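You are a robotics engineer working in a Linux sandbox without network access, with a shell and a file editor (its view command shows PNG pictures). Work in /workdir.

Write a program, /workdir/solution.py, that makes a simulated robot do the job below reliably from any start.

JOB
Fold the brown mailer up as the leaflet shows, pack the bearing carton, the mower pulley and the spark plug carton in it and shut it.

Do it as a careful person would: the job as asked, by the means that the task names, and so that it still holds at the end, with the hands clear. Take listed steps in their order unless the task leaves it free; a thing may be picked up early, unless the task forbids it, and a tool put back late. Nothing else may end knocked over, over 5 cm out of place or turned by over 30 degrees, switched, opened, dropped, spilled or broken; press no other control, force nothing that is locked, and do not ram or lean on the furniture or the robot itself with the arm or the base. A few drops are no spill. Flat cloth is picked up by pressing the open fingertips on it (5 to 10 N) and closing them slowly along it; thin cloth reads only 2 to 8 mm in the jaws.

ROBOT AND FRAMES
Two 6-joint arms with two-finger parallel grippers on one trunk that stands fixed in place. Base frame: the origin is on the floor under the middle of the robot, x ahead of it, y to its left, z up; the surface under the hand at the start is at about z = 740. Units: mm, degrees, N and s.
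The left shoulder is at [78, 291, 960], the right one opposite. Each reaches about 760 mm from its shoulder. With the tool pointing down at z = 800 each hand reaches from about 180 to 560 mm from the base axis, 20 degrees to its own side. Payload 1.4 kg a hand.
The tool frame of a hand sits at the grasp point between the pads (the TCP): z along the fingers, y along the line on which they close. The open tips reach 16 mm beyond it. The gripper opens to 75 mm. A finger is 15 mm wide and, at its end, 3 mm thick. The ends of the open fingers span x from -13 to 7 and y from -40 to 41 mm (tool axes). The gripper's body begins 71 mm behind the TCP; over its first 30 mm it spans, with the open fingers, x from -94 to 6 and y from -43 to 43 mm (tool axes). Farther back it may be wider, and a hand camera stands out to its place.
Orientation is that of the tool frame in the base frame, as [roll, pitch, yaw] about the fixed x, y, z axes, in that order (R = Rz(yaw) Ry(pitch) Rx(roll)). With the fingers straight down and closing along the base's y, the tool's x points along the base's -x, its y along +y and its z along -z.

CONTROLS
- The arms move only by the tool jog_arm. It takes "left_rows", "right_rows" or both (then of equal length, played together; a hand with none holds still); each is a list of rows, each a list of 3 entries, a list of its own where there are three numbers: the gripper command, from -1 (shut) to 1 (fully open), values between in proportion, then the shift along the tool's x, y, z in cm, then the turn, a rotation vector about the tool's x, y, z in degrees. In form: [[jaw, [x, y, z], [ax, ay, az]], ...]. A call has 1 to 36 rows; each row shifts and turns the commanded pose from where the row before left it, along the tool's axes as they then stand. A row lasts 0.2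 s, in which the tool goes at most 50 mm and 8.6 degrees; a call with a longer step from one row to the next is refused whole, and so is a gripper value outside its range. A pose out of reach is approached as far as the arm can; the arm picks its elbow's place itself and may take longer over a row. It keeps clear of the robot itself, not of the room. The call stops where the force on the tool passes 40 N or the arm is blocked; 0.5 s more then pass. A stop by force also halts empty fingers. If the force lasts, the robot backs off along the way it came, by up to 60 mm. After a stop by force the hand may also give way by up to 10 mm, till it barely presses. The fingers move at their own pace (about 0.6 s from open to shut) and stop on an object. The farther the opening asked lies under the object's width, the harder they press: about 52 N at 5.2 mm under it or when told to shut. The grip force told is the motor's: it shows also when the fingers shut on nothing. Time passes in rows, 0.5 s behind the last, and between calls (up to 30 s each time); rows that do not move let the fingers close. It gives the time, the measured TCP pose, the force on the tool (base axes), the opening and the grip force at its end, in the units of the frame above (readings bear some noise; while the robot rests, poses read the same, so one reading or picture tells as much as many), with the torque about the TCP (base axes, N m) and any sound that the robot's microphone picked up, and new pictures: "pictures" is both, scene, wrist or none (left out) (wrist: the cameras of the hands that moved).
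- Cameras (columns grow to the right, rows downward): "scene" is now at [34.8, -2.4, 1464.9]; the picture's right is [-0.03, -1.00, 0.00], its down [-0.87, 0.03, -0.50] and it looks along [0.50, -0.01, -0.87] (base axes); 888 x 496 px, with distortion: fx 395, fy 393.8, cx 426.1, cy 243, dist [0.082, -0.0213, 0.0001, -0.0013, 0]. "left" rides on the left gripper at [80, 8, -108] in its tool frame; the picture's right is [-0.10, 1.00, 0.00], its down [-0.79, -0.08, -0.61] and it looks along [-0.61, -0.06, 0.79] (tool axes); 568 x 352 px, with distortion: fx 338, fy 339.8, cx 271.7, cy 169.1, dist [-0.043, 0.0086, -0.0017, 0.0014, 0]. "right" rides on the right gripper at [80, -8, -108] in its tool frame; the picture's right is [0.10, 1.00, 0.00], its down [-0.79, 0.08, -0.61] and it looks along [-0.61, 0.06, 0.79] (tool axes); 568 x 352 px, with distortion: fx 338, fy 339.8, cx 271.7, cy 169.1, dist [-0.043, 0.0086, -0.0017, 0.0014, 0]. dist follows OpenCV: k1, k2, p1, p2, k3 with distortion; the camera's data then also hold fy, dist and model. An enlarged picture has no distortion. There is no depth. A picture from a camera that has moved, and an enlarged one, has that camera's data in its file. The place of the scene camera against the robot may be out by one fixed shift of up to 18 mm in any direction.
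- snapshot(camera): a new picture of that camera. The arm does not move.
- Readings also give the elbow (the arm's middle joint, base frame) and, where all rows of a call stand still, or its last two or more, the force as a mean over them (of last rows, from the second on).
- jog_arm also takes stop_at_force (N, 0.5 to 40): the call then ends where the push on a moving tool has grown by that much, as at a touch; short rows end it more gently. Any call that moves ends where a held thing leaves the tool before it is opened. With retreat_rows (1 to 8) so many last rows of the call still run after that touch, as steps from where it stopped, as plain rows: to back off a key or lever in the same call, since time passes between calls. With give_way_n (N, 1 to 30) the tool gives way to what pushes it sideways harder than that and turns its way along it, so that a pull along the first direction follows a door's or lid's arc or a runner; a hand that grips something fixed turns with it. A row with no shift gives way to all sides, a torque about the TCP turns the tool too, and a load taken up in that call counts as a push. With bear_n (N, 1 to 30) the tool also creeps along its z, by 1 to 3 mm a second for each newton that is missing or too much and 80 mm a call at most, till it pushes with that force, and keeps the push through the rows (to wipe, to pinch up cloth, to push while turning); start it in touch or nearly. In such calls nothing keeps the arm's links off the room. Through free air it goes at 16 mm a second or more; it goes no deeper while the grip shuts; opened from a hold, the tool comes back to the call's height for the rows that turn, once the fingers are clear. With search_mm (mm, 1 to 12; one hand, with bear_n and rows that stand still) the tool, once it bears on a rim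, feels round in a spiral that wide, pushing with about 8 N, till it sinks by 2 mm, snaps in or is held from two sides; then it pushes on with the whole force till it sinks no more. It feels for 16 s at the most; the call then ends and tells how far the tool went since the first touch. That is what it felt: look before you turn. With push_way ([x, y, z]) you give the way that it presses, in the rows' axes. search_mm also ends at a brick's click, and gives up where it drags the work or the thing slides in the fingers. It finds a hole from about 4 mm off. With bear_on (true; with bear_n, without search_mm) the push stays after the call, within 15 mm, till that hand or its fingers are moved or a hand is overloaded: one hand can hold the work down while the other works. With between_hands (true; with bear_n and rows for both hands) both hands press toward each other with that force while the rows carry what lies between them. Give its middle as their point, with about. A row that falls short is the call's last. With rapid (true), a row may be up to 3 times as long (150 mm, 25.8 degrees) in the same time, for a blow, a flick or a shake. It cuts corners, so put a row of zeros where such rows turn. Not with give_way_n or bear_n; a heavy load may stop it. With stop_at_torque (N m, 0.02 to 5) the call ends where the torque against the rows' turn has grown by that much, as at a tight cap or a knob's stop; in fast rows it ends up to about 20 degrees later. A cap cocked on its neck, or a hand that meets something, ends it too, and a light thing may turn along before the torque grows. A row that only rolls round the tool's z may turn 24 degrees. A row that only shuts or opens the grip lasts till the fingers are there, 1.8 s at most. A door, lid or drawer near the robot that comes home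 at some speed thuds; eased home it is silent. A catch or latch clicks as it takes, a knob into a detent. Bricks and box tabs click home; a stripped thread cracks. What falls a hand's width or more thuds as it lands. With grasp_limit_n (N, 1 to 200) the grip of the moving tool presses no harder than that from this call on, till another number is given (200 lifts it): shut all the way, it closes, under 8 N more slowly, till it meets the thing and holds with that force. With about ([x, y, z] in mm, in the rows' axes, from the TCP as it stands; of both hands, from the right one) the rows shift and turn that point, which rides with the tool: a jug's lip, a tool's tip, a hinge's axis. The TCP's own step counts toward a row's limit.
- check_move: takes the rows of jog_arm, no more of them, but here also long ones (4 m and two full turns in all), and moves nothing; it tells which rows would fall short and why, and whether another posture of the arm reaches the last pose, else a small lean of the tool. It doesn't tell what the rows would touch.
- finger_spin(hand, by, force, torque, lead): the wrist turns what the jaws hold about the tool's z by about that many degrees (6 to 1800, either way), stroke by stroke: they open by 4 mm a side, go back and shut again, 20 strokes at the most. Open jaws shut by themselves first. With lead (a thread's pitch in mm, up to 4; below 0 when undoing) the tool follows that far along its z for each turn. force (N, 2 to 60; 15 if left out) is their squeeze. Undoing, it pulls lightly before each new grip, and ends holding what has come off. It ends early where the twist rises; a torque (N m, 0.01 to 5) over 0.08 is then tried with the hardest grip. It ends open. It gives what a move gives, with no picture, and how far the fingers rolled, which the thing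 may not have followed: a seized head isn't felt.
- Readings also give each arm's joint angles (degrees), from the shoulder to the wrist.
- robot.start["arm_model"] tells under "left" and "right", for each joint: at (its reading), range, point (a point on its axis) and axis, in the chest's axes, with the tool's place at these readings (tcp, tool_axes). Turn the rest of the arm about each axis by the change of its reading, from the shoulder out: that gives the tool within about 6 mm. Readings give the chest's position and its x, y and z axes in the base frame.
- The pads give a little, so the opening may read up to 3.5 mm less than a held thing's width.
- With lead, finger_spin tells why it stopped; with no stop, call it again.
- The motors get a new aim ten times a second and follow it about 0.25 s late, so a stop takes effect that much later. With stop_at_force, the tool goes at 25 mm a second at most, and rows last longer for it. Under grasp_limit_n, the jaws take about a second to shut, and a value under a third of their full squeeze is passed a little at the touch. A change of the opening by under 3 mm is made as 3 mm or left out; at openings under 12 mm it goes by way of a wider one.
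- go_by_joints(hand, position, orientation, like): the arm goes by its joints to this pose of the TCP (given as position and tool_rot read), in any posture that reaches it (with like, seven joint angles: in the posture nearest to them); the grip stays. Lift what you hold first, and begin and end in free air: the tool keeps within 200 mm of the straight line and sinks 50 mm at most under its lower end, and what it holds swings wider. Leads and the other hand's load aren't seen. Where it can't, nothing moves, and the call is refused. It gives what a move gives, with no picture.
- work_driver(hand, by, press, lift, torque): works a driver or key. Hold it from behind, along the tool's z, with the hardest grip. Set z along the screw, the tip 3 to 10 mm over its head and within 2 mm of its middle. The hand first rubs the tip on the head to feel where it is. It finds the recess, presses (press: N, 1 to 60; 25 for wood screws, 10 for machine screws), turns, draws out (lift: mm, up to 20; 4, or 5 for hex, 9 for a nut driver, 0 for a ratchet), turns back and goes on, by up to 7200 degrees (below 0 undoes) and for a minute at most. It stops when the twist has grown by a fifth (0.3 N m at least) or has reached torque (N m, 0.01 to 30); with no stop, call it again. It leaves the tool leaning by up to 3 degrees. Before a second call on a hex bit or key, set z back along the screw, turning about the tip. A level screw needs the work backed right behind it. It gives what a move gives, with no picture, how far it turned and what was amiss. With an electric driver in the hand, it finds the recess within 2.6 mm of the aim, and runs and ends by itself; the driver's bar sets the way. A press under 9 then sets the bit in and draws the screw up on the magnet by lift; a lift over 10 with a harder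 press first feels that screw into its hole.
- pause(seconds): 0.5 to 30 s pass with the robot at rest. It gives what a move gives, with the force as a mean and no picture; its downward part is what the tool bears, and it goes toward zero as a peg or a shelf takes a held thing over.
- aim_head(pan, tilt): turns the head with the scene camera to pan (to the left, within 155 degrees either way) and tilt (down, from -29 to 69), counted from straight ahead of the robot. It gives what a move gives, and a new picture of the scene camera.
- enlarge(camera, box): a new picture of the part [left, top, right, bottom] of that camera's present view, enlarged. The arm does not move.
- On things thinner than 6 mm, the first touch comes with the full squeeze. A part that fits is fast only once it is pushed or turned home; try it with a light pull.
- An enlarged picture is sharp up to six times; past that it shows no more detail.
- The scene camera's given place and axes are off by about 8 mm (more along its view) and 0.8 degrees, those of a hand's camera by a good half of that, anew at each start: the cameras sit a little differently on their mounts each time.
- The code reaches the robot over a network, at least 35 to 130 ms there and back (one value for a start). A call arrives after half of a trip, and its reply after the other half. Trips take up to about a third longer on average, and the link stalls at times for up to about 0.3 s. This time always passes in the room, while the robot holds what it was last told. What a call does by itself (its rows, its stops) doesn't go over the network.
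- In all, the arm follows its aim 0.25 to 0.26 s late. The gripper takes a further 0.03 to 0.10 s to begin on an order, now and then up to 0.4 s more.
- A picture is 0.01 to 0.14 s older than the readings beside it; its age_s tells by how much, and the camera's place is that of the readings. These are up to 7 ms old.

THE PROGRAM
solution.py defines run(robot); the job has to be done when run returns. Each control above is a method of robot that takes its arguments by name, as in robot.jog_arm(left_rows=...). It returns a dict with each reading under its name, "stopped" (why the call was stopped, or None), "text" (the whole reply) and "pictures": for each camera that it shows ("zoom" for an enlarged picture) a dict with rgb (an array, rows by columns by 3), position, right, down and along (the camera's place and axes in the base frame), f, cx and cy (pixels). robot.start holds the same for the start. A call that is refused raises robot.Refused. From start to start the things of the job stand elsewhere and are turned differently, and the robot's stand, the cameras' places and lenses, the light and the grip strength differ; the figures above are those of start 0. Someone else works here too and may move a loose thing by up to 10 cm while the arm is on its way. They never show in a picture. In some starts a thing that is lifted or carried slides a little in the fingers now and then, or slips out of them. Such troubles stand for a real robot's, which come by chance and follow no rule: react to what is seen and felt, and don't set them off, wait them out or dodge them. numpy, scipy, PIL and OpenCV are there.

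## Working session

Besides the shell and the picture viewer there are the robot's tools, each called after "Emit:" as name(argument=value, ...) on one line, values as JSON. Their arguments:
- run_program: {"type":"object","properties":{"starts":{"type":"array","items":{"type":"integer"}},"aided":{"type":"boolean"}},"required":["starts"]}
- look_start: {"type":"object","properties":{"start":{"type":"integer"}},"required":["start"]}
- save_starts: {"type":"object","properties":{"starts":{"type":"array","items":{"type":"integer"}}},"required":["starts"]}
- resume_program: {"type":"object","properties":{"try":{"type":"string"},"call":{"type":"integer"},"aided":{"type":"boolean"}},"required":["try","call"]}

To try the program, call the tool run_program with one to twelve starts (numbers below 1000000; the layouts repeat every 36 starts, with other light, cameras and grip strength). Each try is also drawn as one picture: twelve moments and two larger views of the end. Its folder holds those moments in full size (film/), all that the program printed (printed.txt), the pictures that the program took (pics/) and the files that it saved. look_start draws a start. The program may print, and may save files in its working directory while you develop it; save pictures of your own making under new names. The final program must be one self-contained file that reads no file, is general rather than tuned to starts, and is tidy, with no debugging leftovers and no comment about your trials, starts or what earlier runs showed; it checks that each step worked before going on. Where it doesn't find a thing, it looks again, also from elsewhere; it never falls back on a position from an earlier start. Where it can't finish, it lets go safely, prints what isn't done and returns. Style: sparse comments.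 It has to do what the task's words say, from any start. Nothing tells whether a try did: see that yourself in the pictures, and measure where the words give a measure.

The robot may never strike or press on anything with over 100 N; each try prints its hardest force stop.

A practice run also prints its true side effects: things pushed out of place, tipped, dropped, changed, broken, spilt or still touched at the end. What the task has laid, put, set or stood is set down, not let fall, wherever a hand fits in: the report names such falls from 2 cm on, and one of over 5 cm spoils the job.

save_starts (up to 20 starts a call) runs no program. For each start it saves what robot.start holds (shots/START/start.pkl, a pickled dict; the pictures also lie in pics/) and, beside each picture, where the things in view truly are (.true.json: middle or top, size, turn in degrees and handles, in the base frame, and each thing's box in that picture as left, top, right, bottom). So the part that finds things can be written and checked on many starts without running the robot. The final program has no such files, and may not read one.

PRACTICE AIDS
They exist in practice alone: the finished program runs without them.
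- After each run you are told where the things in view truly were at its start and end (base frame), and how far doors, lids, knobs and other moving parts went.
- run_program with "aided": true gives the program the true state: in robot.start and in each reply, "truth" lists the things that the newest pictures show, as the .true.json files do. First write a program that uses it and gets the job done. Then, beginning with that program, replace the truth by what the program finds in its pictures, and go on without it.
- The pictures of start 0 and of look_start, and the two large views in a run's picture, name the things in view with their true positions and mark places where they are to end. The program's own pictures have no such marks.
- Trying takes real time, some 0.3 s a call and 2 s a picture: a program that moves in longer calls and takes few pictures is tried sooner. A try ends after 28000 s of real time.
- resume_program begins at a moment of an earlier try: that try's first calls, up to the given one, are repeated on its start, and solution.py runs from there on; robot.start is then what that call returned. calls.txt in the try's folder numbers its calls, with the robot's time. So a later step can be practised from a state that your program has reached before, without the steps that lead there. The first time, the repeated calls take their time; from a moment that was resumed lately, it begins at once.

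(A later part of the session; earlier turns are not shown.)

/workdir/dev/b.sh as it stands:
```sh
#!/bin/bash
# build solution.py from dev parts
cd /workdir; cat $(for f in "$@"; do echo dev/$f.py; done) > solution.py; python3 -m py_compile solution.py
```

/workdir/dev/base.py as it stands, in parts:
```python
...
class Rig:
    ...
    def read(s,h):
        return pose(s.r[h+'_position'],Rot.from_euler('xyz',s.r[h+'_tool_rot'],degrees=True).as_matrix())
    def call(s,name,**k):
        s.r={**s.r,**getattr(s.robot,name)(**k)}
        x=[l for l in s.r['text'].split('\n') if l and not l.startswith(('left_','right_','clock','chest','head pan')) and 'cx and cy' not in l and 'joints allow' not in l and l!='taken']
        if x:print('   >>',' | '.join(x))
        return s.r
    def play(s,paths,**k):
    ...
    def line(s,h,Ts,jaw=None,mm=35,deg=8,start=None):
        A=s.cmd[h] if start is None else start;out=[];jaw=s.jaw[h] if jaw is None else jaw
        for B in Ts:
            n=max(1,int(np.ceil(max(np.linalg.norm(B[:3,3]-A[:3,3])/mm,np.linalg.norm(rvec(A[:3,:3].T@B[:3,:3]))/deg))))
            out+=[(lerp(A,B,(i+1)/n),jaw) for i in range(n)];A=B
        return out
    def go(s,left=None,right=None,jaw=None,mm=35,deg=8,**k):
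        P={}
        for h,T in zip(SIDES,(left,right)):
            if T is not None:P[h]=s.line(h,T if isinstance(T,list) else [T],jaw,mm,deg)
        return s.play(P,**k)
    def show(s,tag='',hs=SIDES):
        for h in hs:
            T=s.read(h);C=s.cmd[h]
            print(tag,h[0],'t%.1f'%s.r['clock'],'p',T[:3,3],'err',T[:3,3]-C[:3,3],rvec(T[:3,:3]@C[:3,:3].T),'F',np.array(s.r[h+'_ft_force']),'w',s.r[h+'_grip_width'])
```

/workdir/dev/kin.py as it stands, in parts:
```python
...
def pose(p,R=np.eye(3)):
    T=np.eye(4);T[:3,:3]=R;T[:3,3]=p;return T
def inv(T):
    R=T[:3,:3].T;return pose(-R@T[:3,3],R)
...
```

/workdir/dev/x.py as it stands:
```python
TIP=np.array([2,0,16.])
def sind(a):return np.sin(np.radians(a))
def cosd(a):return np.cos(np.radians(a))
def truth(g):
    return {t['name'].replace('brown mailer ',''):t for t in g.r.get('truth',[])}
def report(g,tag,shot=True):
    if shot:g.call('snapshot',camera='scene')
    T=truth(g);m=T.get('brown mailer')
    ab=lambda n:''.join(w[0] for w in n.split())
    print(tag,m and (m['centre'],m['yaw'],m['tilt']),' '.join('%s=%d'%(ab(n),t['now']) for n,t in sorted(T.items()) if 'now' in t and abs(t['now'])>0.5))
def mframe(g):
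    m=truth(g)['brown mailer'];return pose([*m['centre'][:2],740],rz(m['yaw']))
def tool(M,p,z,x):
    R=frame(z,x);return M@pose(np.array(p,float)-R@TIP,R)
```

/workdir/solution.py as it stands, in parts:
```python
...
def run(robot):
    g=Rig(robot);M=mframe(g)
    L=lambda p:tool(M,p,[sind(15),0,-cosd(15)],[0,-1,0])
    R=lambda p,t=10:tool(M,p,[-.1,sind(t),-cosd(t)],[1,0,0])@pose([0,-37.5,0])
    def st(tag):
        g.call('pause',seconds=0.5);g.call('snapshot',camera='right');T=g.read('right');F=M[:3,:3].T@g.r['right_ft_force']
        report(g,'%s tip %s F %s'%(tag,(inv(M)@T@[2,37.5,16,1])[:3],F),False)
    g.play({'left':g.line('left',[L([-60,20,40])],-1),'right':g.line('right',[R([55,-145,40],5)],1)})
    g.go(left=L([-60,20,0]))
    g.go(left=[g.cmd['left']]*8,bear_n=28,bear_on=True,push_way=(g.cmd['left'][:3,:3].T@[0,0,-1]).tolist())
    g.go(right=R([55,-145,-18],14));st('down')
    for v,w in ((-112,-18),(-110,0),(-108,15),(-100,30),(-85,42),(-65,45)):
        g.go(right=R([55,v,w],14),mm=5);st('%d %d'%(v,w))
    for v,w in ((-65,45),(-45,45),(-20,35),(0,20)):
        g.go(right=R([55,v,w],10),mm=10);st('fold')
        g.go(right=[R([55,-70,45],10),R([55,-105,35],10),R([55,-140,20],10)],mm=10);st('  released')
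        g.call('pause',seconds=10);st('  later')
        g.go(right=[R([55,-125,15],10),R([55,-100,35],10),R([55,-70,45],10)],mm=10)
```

View /workdir/pics/m.png

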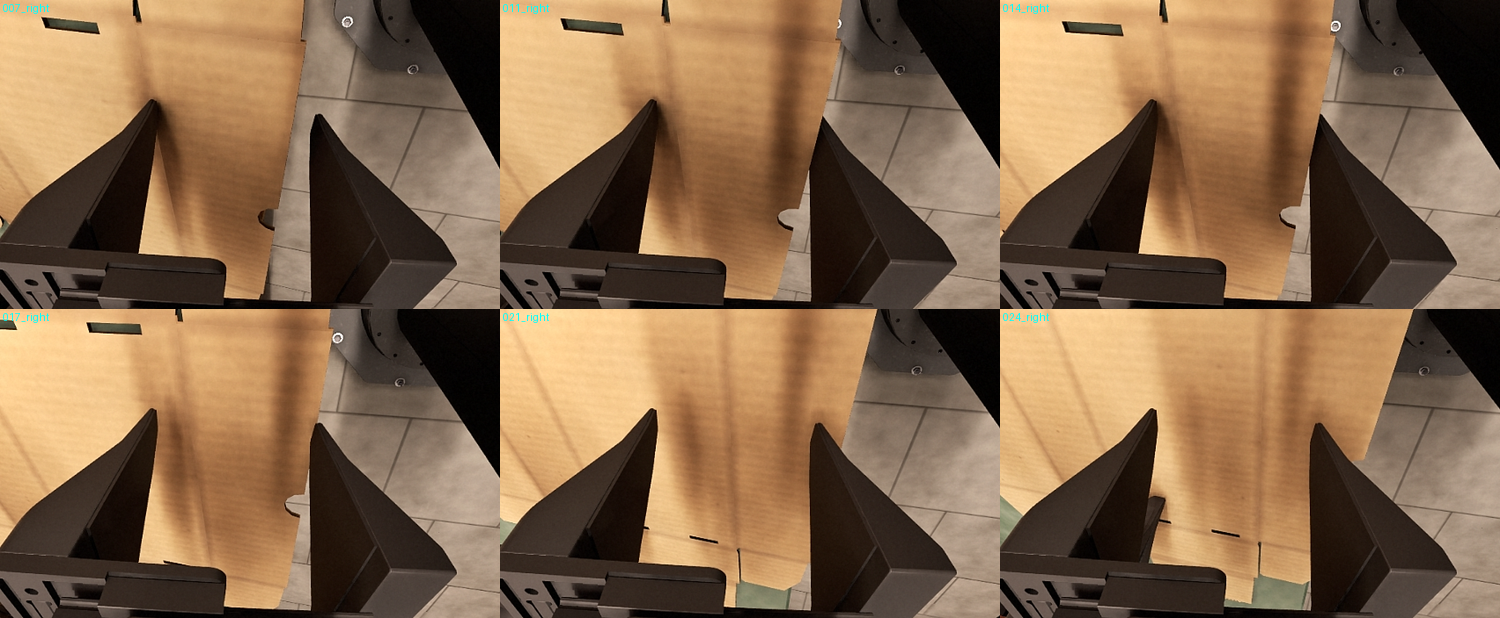

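```bash
cd /workdir
sed -i "s/'%s=%d'%(ab(n),t\['now'\])/'%s=%.1f'%(ab(n),t['now'])/" dev/x.py
cat > dev/e2.py <<'E'
def run(robot):
    g=Rig(robot);M=mframe(g)
    L=lambda p:tool(M,p,[sind(15),-.2,-cosd(15)],[-1,-.3,0])
    R=lambda p,t=10:tool(M,p,[-.1,sind(t),-cosd(t)],[1,0,0])@pose([0,-37.5,0])
    def st(tag):
        T=g.read('right');F=M[:3,:3].T@g.r['right_ft_force']
        report(g,'%s tip %s F %s'%(tag,(inv(M)@T@[2,37.5,16,1])[:3],F),False)
    g.play({'left':g.line('left',[L([10,55,40])],-1),'right':g.line('right',[R([30,-145,40],5)],1)})
    g.go(left=L([10,55,0]))
    g.go(left=[g.cmd['left']]*8,bear_n=30,bear_on=True,push_way=(g.cmd['left'][:3,:3].T@[0,0,-1]).tolist());g.show('hold',['left'])
    g.go(right=R([30,-145,-13],16),pictures='wrist');st('down')
    g.go(right=R([30,-105,-13],16),mm=10,pictures='wrist');st('push')
    for v,w in ((-98,-8),(-98,-2),(-98,4),(-98,10),(-98,16),(-96,22),(-92,30),(-85,38),(-70,45),(-50,45)):
        g.go(right=R([30,v,w],16),mm=3,pictures='wrist');st('%d %d'%(v,w))
    g.go(right=[R([30,-70,45],10),R([30,-105,35],10),R([30,-140,20],10)],mm=10,pictures='wrist');st('  released')
    g.call('pause',seconds=10);report(g,'later')
E
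dev/b.sh kin base x e2
```

```text
(no output)
```

Emit:
run_program(starts=[0], aided=true)

```text
start 0: the program ran to its end; ended at 33 s after 18 calls; force stops 0; side effects: none; picture: runs/016_start0/film.png
truly, at the start (base frame, mm): brown mailer middle [388.0, -12.0, 741.0], turned -94.0 degrees; bearing carton middle [376.0, 309.0, 748.0], turned 115.0 degrees; brown mailer inside top [392.0, -12.0, 743.0], turned -94.0 degrees; mower pulley middle [463.0, -324.0, 748.0], turned 122.0 degrees; spark plug carton middle [600.0, 239.0, 749.0], turned 174.0 degrees; brown mailer right front ear middle [280.0, -140.0, 741.0], turned to -0.0 degrees (shut 90.0, open 0.0); brown mailer right outer wall middle [378.0, -154.0, 741.0], turned to 0.0 degrees (shut 90.0, open 0.0); brown mailer right wall top middle [375.0, -190.0, 741.0], turned to 0.0 degrees (shut 90.0, open 0.0); brown mailer left front ear middle [298.0, 129.0, 741.0], turned to -0.0 degrees (shut 90.0, open 0.0); brown mailer right inner wall middle [373.0, -227.0, 741.0], turned to 0.0 degrees (shut 90.0, open 0.0); brown mailer front wall middle [288.0, -5.0, 741.0], turned to 0.0 degrees (shut 90.0, open 0.0); brown mailer left outer wall middle [397.0, 130.0, 741.0], turned to 0.0 degrees (shut 90.0, open 0.0); brown mailer left wall top middle [400.0, 166.0, 741.0], turned to 0.0 degrees (shut 90.0, open 0.0); brown mailer left inner wall middle [403.0, 203.0, 741.0], turned to 0.0 degrees (shut 90.0, open 0.0); brown mailer right back ear middle [477.0, -154.0, 741.0], turned to 0.0 degrees (shut 90.0, open 0.0); brown mailer back wall middle [487.0, -19.0, 741.0], turned to -0.0 degrees (shut 90.0, open 0.0)
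truly, at the end (base frame, mm): brown mailer middle [411.0, -13.0, 742.0], turned -93.0 degrees; bearing carton middle [376.0, 309.0, 748.0], turned 115.0 degrees; brown mailer inside top [415.0, -13.0, 743.0], turned -93.0 degrees; spark plug carton middle [600.0, 239.0, 749.0], turned 174.0 degrees; brown mailer front wall middle [312.0, -7.0, 742.0], turned to 0.1 degrees (shut 90.0, open 0.0); brown mailer back wall middle [511.0, -19.0, 742.0], turned to -0.0 degrees (shut 90.0, open 0.0); brown mailer right front ear middle [305.0, -142.0, 742.0], turned to 0.0 degrees (shut 90.0, open 0.0); brown mailer left outer wall middle [420.0, 129.0, 742.0], turned to 0.0 degrees (shut 90.0, open 0.0); brown mailer left back ear middle [518.0, 116.0, 742.0], turned to 0.0 degrees (shut 90.0, open 0.0); brown mailer right outer wall middle [403.0, -155.0, 742.0], turned to -0.0 degrees (shut 90.0, open 0.0); brown mailer right back ear middle [502.0, -153.0, 742.0], turned to 0.0 degrees (shut 90.0, open 0.0); brown mailer left wall top middle [422.0, 166.0, 742.0], turned to 0.0 degrees (shut 90.0, open 0.0); brown mailer lid middle [609.0, -25.0, 742.0], turned to 0.0 degrees (shut 90.0, open 0.0); brown mailer left front ear middle [321.0, 128.0, 742.0], turned to 0.0 degrees (shut 90.0, open 0.0); brown mailer right wall top middle [401.0, -191.0, 742.0], turned to 0.0 degrees (shut 90.0, open 0.0); brown mailer left inner wall middle [424.0, 202.0, 742.0], turned to -0.0 degrees (shut 90.0, open 0.0)
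truly, parts that move: brown mailer right front ear turns from 90 (shut) to 0 (open) degrees: -0 at the start, -0 to -0 on the way, 0 at the end; brown mailer right outer wall turns from 90 (shut) to 0 (open) degrees: 0 at the start, 0 to 0 on the way, -0 at the end; brown mailer right wall top turns from 90 (shut) to 0 (open) degrees: 0 at the start, 0 to 0 on the way, 0 at the end; brown mailer left front ear turns from 90 (shut) to 0 (open) degrees: -0 at the start, -0 to -0 on the way, 0 at the end; brown mailer right inner wall turns from 90 (shut) to 0 (open) degrees: 0 at the start, 0 to 0 on the way, 0 at the end; brown mailer front wall turns from 90 (shut) to 0 (open) degrees: 0 at the start, 0 to 0.1 on the way, 0.1 at the end; brown mailer left outer wall turns from 90 (shut) to 0 (open) degrees: 0 at the start, 0 to 0 on the way, 0 at the end; brown mailer left wall top turns from 90 (shut) to 0 (open) degrees: 0 at the start, 0 to 0 on the way, 0 at the end
   >> left hand out of reach, approached as far as the arm can: row 10 (row 10: the arm would meet the other arm; short by 21.0 mm and 6.0 degrees)
STOP None
   >> left hand out of reach, approached as far as the arm can: row 1 (row 1: the arm would meet the other arm; short by 27.0 mm and 3.0 degrees)
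STOP None
   >> left hand out of reach, approached as far as the arm can: row 4 (row 4: the arm would meet the robot's body; short by 0.0 mm and 0.0 degrees) | the left forearm leant on something, up to 4 N
STOP None
hold l t4.8 p [436.2 -10.4 786.9] err [0. 0. 0.] [0. 0. 0.] F [ 6.3 -3.6 -1.1] w 0.0
down tip [  30.  -145.8  -12.6] F [ 0.7 -0.4  1.2] ([388.0, -12.0, 741.0], -94.0, 0) 
push tip [  33.2 -111.   -14.8] F [ 4.9 -3.9  2.6] ([406.0, -12.0, 742.0], -94.0, 0) 
-98 -8 tip [  33.9 -110.3  -12.9] F [ 1.9 -3.3 -0.2] ([407.0, -12.0, 742.0], -94.0, 0) 
-98 -2 tip [  34.4 -110.   -11. ] F [-0.6 -2.1 -2.6] ([407.0, -12.0, 742.0], -94.0, 0) 
-98 4 tip [  35.6 -110.    -4.9] F [ 0.9 -1.2 -2.2] ([409.0, -13.0, 742.0], -93.0, 0) 
-98 10 tip [  36.4 -109.7    0.4] F [-1.   0.1 -3.1] ([410.0, -13.0, 742.0], -93.0, 0) 
-98 16 tip [  29.7 -105.    10.2] F [-0.5 -0.4 -0.9] ([411.0, -13.0, 742.0], -93.0, 0) 
-96 22 tip [  31.5 -102.    15.2] F [ 0.3  0.1 -0.5] ([411.0, -13.0, 742.0], -93.0, 0) 
-92 30 tip [ 31.2 -97.6  23.5] F [ 0.6 -0.7 -1.2] ([411.0, -13.0, 742.0], -93.0, 0) 
-85 38 tip [ 31.5 -90.   30.5] F [ 0.3 -1.  -1.2] ([411.0, -13.0, 742.0], -93.0, 0) 
-70 45 tip [ 31.3 -78.2  37.5] F [-0.   0.2 -0.6] ([411.0, -13.0, 742.0], -93.0, 0) 
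-50 45 tip [ 30.6 -77.5  38.2] F [ 0.5 -1.1  0.9] ([411.0, -13.0, 742.0], -93.0, 0) 
  released tip [  33.1 -166.7   13.7] F [3.1 0.1 1.2] ([411.0, -13.0, 742.0], -93.0, 0) 
later ([411.0, -13.0, 742.0], -93.0, 0)
```

```bash
cd /workdir
cat > dev/e2.py <<'E'
def run(robot):
    g=Rig(robot);M=mframe(g)
    L=lambda p:tool(M,p,[sind(15),0,-cosd(15)],[0,-1,0])
    R=lambda p,t=12:tool(M,p,[-sind(t),0,-cosd(t)],[0,-1,0])@pose([0,37.5,0])
    g.play({'left':g.line('left',[L([-60,0,40])],-1),'right':g.line('right',[R([265,0,60])],1)})
    g.go(left=L([-60,0,0]))
    g.go(left=[g.cmd['left']]*8,bear_n=28,bear_on=True,push_way=(g.cmd['left'][:3,:3].T@[0,0,-1]).tolist())
    def st(tag):
        T=g.read('right');F=M[:3,:3].T@g.r['right_ft_force']
        report(g,'%s tip %s F %s'%(tag,(inv(M)@T@[2,-37.5,16,1])[:3],F),False)
    g.go(right=R([262,0,-4]));g.go(right=R([220,0,-4]),mm=10)
    P=lambda a,r=42,l=8:R([178+r*cosd(a)-l*sind(a),0,r*sind(a)+l*cosd(a)])
    for a in (0,10,20,30,40,50,60,70):
        g.go(right=P(a,42+a/8),mm=3,pictures='wrist');st('%d'%a)
    g.go(right=[R([225,0,70]),R([270,0,70])],mm=10,pictures='wrist');st('released')
    g.call('pause',seconds=10);report(g,'later')
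    g.go(right=[R([270,0,5]),R([240,0,5])],mm=10)
    for u,w in ((200,45),(160,55),(130,55),(100,55),(75,45)):
        g.go(right=R([u,0,w]),mm=10,pictures='wrist');st('%d %d'%(u,w))
        g.go(right=[R([max(u,130),0,55]),R([240,0,20])],mm=20,pictures='wrist');st('   rel')
E
dev/b.sh kin base x e2
```

```text
(no output)
```

Emit:
run_program(starts=[0], aided=true)

```text
start 0: the program ran to its end; ended at 57 s after 27 calls; force stops 0; side effects: spares box is still touched; spares box right inner is still touched; picture: runs/017_start0/film.png
truly, at the start (base frame, mm): brown mailer middle [388.0, -12.0, 741.0], turned -94.0 degrees; bearing carton middle [376.0, 309.0, 748.0], turned 115.0 degrees; brown mailer inside top [392.0, -12.0, 743.0], turned -94.0 degrees; mower pulley middle [463.0, -324.0, 748.0], turned 122.0 degrees; spark plug carton middle [600.0, 239.0, 749.0], turned 174.0 degrees; brown mailer right front ear middle [280.0, -140.0, 741.0], turned to -0.0 degrees (shut 90.0, open 0.0); brown mailer right outer wall middle [378.0, -154.0, 741.0], turned to 0.0 degrees (shut 90.0, open 0.0); brown mailer right wall top middle [375.0, -190.0, 741.0], turned to 0.0 degrees (shut 90.0, open 0.0); brown mailer left front ear middle [298.0, 129.0, 741.0], turned to -0.0 degrees (shut 90.0, open 0.0); brown mailer right inner wall middle [373.0, -227.0, 741.0], turned to 0.0 degrees (shut 90.0, open 0.0); brown mailer front wall middle [288.0, -5.0, 741.0], turned to 0.0 degrees (shut 90.0, open 0.0); brown mailer left outer wall middle [397.0, 130.0, 741.0], turned to 0.0 degrees (shut 90.0, open 0.0); brown mailer left wall top middle [400.0, 166.0, 741.0], turned to 0.0 degrees (shut 90.0, open 0.0); brown mailer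 left inner wall middle [403.0, 203.0, 741.0], turned to 0.0 degrees (shut 90.0, open 0.0); brown mailer right back ear middle [477.0, -154.0, 741.0], turned to 0.0 degrees (shut 90.0, open 0.0); brown mailer back wall middle [487.0, -19.0, 741.0], turned to -0.0 degrees (shut 90.0, open 0.0)
truly, at the end (base frame, mm): brown mailer middle [388.0, -13.0, 741.0], turned -94.0 degrees; bearing carton middle [376.0, 309.0, 748.0], turned 115.0 degrees; brown mailer inside top [392.0, -13.0, 743.0], turned -94.0 degrees; mower pulley middle [463.0, -324.0, 748.0], turned 122.0 degrees; spark plug carton middle [600.0, 239.0, 749.0], turned 174.0 degrees; brown mailer right inner wall middle [373.0, -226.0, 752.0], turned to -0.6 degrees (shut 90.0, open 0.0); brown mailer right wall top middle [375.0, -191.0, 743.0], turned to 16.4 degrees (shut 90.0, open 0.0); brown mailer right outer wall middle [378.0, -154.0, 741.0], turned to -0.0 degrees (shut 90.0, open 0.0); brown mailer left outer wall middle [398.0, 129.0, 741.0], turned to 0.0 degrees (shut 90.0, open 0.0); brown mailer left wall top middle [400.0, 166.0, 742.0], turned to -0.0 degrees (shut 90.0, open 0.0); brown mailer left back ear middle [496.0, 115.0, 742.0], turned to 0.0 degrees (shut 90.0, open 0.0); brown mailer back wall middle [488.0, -20.0, 741.0], turned to 0.0 degrees (shut 90.0, open 0.0); brown mailer right back ear middle [477.0, -154.0, 742.0], turned to 0.0 degrees (shut 90.0, open 0.0); brown mailer left front ear middle [299.0, 129.0, 742.0], turned to 0.0 degrees (shut 90.0, open 0.0); brown mailer front wall middle [288.0, -6.0, 742.0], turned to 0.0 degrees (shut 90.0, open 0.0); brown mailer right front ear middle [280.0, -140.0, 742.0], turned to 0.0 degrees (shut 90.0, open 0.0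)
truly, parts that move: brown mailer right front ear turns from 90 (shut) to 0 (open) degrees: -0 at the start, -0 to -0 on the way, 0 at the end; brown mailer right outer wall turns from 90 (shut) to 0 (open) degrees: 0 at the start, 0 to 24.9 on the way, -0 at the end; brown mailer right wall top turns from 90 (shut) to 0 (open) degrees: 0 at the start, 0 to 120.3 on the way, 16.4 at the end; brown mailer left front ear turns from 90 (shut) to 0 (open) degrees: -0 at the start, -0 to -0 on the way, 0 at the end; brown mailer right inner wall turns from 90 (shut) to 0 (open) degrees: 0 at the start, -0.6 to 17.3 on the way, -0.6 at the end; brown mailer front wall turns from 90 (shut) to 0 (open) degrees: 0 at the start, 0 to 0 on the way, 0 at the end; brown mailer left outer wall turns from 90 (shut) to 0 (open) degrees: 0 at the start, 0 to 0 on the way, 0 at the end; brown mailer left wall top turns from 90 (shut) to 0 (open) degrees: 0 at the start, 0 to 0 on the way, -0 at the end
0 tip [243.5  -0.1   3.2] F [ 3.5 -0.3 -0.8] ([388.0, -12.0, 741.0], -94.0, 0) row=1.6
10 tip [243.1  -0.   11.7] F [ 4.7 -0.1 -0.6] ([388.0, -12.0, 741.0], -94.0, 0) riw=1.9 row=3.2 rwt=2.1
20 tip [241.6   0.1  18.8] F [5.2 0.2 0.1] ([388.0, -12.0, 741.0], -94.0, 0) riw=3.9 row=4.2 rwt=4.3
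30 tip [239.7  -0.1  26.2] F [ 5.4 -0.1  0.5] ([388.0, -12.0, 741.0], -94.0, 0) riw=6.9 row=4.4 rwt=7.3
40 tip [237.1   0.1  34. ] F [ 5.4 -0.  -0.3] ([388.0, -12.0, 741.0], -94.0, 0) riw=10.0 row=4.7 rwt=10.3
50 tip [233.5   0.1  39.5] F [7.  1.1 0.8] ([388.0, -12.0, 741.0], -94.0, 0) riw=12.7 row=4.8 rwt=12.9
60 tip [226.3   0.   47. ] F [5.7 0.3 0.9] ([388.0, -12.0, 741.0], -94.0, 0) riw=16.2 row=1.8 rwt=23.4
70 tip [219.9   0.1  51.3] F [6.2 0.6 2.8] ([388.0, -12.0, 741.0], -94.0, 0) riw=17.3 rwt=31.3
released tip [272.7   1.5  68.5] F [-0.4  2.1 -0.4] ([388.0, -12.0, 741.0], -94.0, 0) riw=1.8 rwt=10.5
later ([388.0, -12.0, 741.0], -94.0, 0) riw=1.8 rwt=10.5
200 45 tip [218.8  -2.4  42.7] F [ 3.  -0.4  0.1] ([388.0, -12.0, 741.0], -94.0, 0) riw=15.2 row=2.2 rwt=32.8
   rel tip [242.6   0.5  22.9] F [ 0.2 -2.2  1.7] ([388.0, -12.0, 741.0], -94.0, 0) riw=5.0 row=1.5 rwt=15.1
160 55 tip [178.4  -1.9  52.7] F [ 4.5 -4.  -0.2] ([388.0, -12.0, 741.0], -94.0, 0) riw=16.8 row=12.9 rwt=53.1
   rel tip [240.7   1.8  22.3] F [ 0.  -0.7  1.1] ([388.0, -12.0, 741.0], -94.0, 0) riw=5.0 row=0.6 rwt=23.9
130 55 tip [148.9  -1.5  55.2] F [ 3.9 -2.1  1.2] ([388.0, -12.0, 741.0], -94.0, 0) riw=14.3 row=24.9 rwt=87.4
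   rel tip [241.    0.2  20.2] F [-0.2 -1.4  0. ] ([388.0, -12.0, 741.0], -94.0, 0) riw=5.1 row=8.2 rwt=42.9
100 55 tip [112.4  -0.2  56.2] F [ 1.8 -0.6  1.2] ([388.0, -13.0, 741.0], -94.0, 0) riw=12.5 row=17.6 rwt=120.3
   rel tip [240.7  -0.   20.4] F [ 0.1  4.2 -1.6] ([388.0, -13.0, 741.0], -94.0, 0) riw=5.1 row=5.0 rwt=60.5
75 45 tip [79.8  2.7 45.2] F [ 2.6 -3.9  0.3] ([388.0, -13.0, 741.0], -94.0, 0) riw=4.1 row=8.2 rwt=65.8
   rel tip [236.1  -0.1  20.3] F [ 0.  -0.7  1.2] ([388.0, -13.0, 741.0], -94.0, 0) riw=-0.6 rwt=16.4
```

```bash
cd /workdir
cat > dev/e2.py <<'E'
def run(robot):
    g=Rig(robot);M=mframe(g)
    L=lambda p:tool(M,p,[sind(15),0,-cosd(15)],[0,-1,0])
    R=lambda p,t=12:tool(M,p,[-sind(t),0,-cosd(t)],[0,-1,0])@pose([0,37.5,0])
    g.play({'left':g.line('left',[L([-60,0,40])],-1),'right':g.line('right',[R([265,0,60])],1)})
    g.go(left=L([-60,0,0]))
    g.go(left=[g.cmd['left']]*8,bear_n=28,bear_on=True,push_way=(g.cmd['left'][:3,:3].T@[0,0,-1]).tolist())
    def st(tag):
        T=g.read('right');F=M[:3,:3].T@g.r['right_ft_force']
        report(g,'%s tip %s F %s'%(tag,(inv(M)@T@[2,-37.5,16,1])[:3],F),False)
    g.go(right=R([262,0,-4]));g.go(right=R([220,0,-4]),mm=10)
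    P=lambda a,r=42,l=8,c=178,v=0:R([c+r*cosd(a)-l*sind(a),v,r*sind(a)+l*cosd(a)])
    g.go(right=[P(a,42+a/8) for a in range(0,71,10)],mm=3)
    g.go(right=[R([225,0,70]),R([270,0,70]),R([270,0,5]),R([240,0,3])],mm=20)
    A=lambda a0,a1:[P(a,48,0) for a in np.linspace(a0,a1,int(abs(a1-a0)/12)+2)]
    for a,t in ((110,0),(110,25),(110,0),(110,0),(150,0),(185,0),(200,5)):
        g.go(right=A(15,a),pictures='wrist')
        if t:g.call('pause',seconds=t)
        st('%d %ds'%(a,t))
        g.go(right=A(a,15),pictures='scene');st('   rel')
    # back ear
    g.go(right=[R([250,0,20]),R([250,100,30]),R([190,100,30]),R([182,100,-4])]);g.go(right=R([145,100,-4]),mm=10)
    for a in (20,40,60):
        g.go(right=[P(b,42+b/8,6,105,100) for b in (a-20,a-10,a)],mm=3,pictures='wrist');st('ear %d'%a)
    g.go(right=[R([160,100,70]),R([190,100,70])],pictures='wrist');st('rel')
E
dev/b.sh kin base x e2
```

```text
(no output)
```

Emit:
run_program(starts=[0], aided=true)

```text
start 0: the program ran to its end; ended at 99 s after 29 calls; force stops 0; side effects: spares box is still touched; picture: runs/018_start0/film.png
truly, at the start (base frame, mm): brown mailer middle [388.0, -12.0, 741.0], turned -94.0 degrees; bearing carton middle [376.0, 309.0, 748.0], turned 115.0 degrees; brown mailer inside top [392.0, -12.0, 743.0], turned -94.0 degrees; mower pulley middle [463.0, -324.0, 748.0], turned 122.0 degrees; spark plug carton middle [600.0, 239.0, 749.0], turned 174.0 degrees; brown mailer right front ear middle [280.0, -140.0, 741.0], turned to -0.0 degrees (shut 90.0, open 0.0); brown mailer right outer wall middle [378.0, -154.0, 741.0], turned to 0.0 degrees (shut 90.0, open 0.0); brown mailer right wall top middle [375.0, -190.0, 741.0], turned to 0.0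 degrees (shut 90.0, open 0.0); brown mailer left front ear middle [298.0, 129.0, 741.0], turned to -0.0 degrees (shut 90.0, open 0.0); brown mailer right inner wall middle [373.0, -227.0, 741.0], turned to 0.0 degrees (shut 90.0, open 0.0); brown mailer front wall middle [288.0, -5.0, 741.0], turned to 0.0 degrees (shut 90.0, open 0.0); brown mailer left outer wall middle [397.0, 130.0, 741.0], turned to 0.0 degrees (shut 90.0, open 0.0); brown mailer left wall top middle [400.0, 166.0, 741.0], turned to 0.0 degrees (shut 90.0, open 0.0); brown mailer left inner wall middle [403.0, 203.0, 741.0], turned to 0.0 degrees (shut 90.0, open 0.0); brown mailer right back ear middle [477.0, -154.0, 741.0], turned to 0.0 degrees (shut 90.0, open 0.0); brown mailer back wall middle [487.0, -19.0, 741.0], turned to -0.0 degrees (shut 90.0, open 0.0)
truly, at the end (base frame, mm): brown mailer middle [388.0, -13.0, 741.0], turned -94.0 degrees; bearing carton middle [376.0, 309.0, 748.0], turned 115.0 degrees; brown mailer inside top [392.0, -13.0, 743.0], turned -94.0 degrees; mower pulley middle [463.0, -324.0, 748.0], turned 122.0 degrees; spark plug carton middle [600.0, 239.0, 749.0], turned 174.0 degrees; brown mailer left outer wall middle [398.0, 129.0, 741.0], turned to 0.0 degrees (shut 90.0, open 0.0); brown mailer right back ear middle [477.0, -155.0, 742.0], turned to 0.0 degrees (shut 90.0, open 0.0); brown mailer left wall top middle [401.0, 165.0, 742.0], turned to -0.0 degrees (shut 90.0, open 0.0); brown mailer left back ear middle [496.0, 114.0, 741.0], turned to 0.0 degrees (shut 90.0, open 0.0); brown mailer right inner wall middle [375.0, -195.0, 781.0], turned to 9.1 degrees (shut 90.0, open 0.0); brown mailer back wall middle [488.0, -20.0, 741.0], turned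 to 0.0 degrees (shut 90.0, open 0.0); brown mailer left front ear middle [299.0, 129.0, 741.0], turned to 0.0 degrees (shut 90.0, open 0.0); brown mailer front wall middle [288.0, -6.0, 741.0], turned to 0.0 degrees (shut 90.0, open 0.0); brown mailer right wall top middle [375.0, -189.0, 745.0], turned to 72.8 degrees (shut 90.0, open 0.0); brown mailer right outer wall middle [378.0, -155.0, 741.0], turned to -0.0 degrees (shut 90.0, open 0.0); brown mailer right lid wing middle [578.0, -149.0, 742.0], turned to -0.0 degrees (shut 90.0, open 0.0)
truly, parts that move: brown mailer right front ear turns from 90 (shut) to 0 (open) degrees: -0 at the start, -0 to -0 on the way, -0 at the end; brown mailer right outer wall turns from 90 (shut) to 0 (open) degrees: 0 at the start, 0 to 12.7 on the way, -0 at the end; brown mailer right wall top turns from 90 (shut) to 0 (open) degrees: 0 at the start, 0 to 154.6 on the way, 72.8 at the end; brown mailer left front ear turns from 90 (shut) to 0 (open) degrees: -0 at the start, -0 to -0 on the way, 0 at the end; brown mailer right inner wall turns from 90 (shut) to 0 (open) degrees: 0 at the start, 0 to 25.6 on the way, 9.1 at the end; brown mailer front wall turns from 90 (shut) to 0 (open) degrees: 0 at the start, 0 to 0 on the way, 0 at the end; brown mailer left outer wall turns from 90 (shut) to 0 (open) degrees: 0 at the start, 0 to 0 on the way, 0 at the end; brown mailer left wall top turns from 90 (shut) to 0 (open) degrees: 0 at the start, 0 to 0 on the way, -0 at the end
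110 0s tip [178.3  -1.   46.5] F [ 5.1 -5.4  2.3] ([388.0, -12.0, 741.0], -94.0, 0) riw=24.3 row=12.7 rwt=45.4
   rel tip [227.7   0.9  15. ] F [ 0.1 -0.8  1.2] ([388.0, -12.0, 741.0], -94.0, 0) riw=11.7 row=1.6 rwt=24.2
110 25s tip [177.1  -1.5  46.4] F [ 3.1 -1.4  0.9] ([388.0, -12.0, 741.0], -94.0, 0) riw=21.8 row=10.3 rwt=53.3
   rel tip [226.7   1.1  15.6] F [-0.3  1.   2.2] ([388.0, -12.0, 741.0], -94.0, 0) riw=9.7 rwt=29.6
110 0s tip [175.8  -0.8  46.1] F [ 5.1 -3.7  1.1] ([388.0, -12.0, 741.0], -94.0, 0) riw=19.8 row=7.0 rwt=62.0
   rel tip [225.9   1.   14.5] F [-0.4  0.3  2.7] ([388.0, -13.0, 741.0], -94.0, 0) riw=9.5 rwt=30.9
110 0s tip [174.8  -1.   45.6] F [ 3.6 -1.8  1.2] ([388.0, -13.0, 741.0], -94.0, 0) riw=19.6 row=5.4 rwt=65.7
   rel tip [226.8   0.6  15. ] F [0.2 1.1 0.7] ([388.0, -13.0, 741.0], -94.0, 0) riw=9.4 rwt=32.6
150 0s tip [146.9  -2.   29. ] F [ 1.7 -0.1  3.3] ([388.0, -13.0, 741.0], -94.0, 0) riw=19.9 rwt=116.2
   rel tip [226.5   1.4  15. ] F [-0.4  0.5  1.4] ([388.0, -13.0, 741.0], -94.0, 0) riw=9.5 row=0.8 rwt=58.5
185 0s tip [133.8  -0.7   5.4] F [ 1.4 -4.7  5.7] ([388.0, -13.0, 741.0], -94.0, 0) riw=23.6 rwt=154.6
   rel tip [225.7   0.6  15. ] F [-0.1  0.5  1.1] ([388.0, -13.0, 741.0], -94.0, 0) riw=9.9 rwt=81.5
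200 5s tip [132.6  -0.8   4.1] F [ 0.4 -1.7 10.8] ([388.0, -13.0, 741.0], -94.0, 0) riw=25.6 rwt=154.3
   rel tip [225.5   1.2  14.9] F [-0.4  0.1  0.5] ([388.0, -13.0, 741.0], -94.0, 0) riw=11.6 rwt=88.9
ear 20 tip [152.4  99.   16.1] F [ 0.4 -1.2 -1. ] ([388.0, -13.0, 741.0], -94.0, 0) riw=9.1 rwt=72.8
ear 40 tip [143.7 100.3  29.3] F [ 0.4 -1.2 -1.4] ([388.0, -13.0, 741.0], -94.0, 0) riw=9.1 rwt=72.8
ear 60 tip [130.3 101.1  43.5] F [ 0.3 -1.   0.2] ([388.0, -13.0, 741.0], -94.0, 0) riw=9.1 rwt=72.8
rel tip [191.7  99.6  67.1] F [-0.5  0.2  0.3] ([388.0, -13.0, 741.0], -94.0, 0) riw=9.1 rwt=72.8
```

```bash
cd /workdir; ls; ls dev runs
```

```text
__pycache__
dev
pics
runs
shots
solution.py
start0
dev:
b.sh
base.py
e1.py
e2.py
kin.py
mont.py
t_rect.py
x.py

runs:
002_start0
003_start0
004_start0
005_start0
006_start0
007_start0
008_start0
009_start0
010_start0
011_start0
012_start0
013_start0
014_start0
015_start0
016_start0
017_start0
018_start0
```

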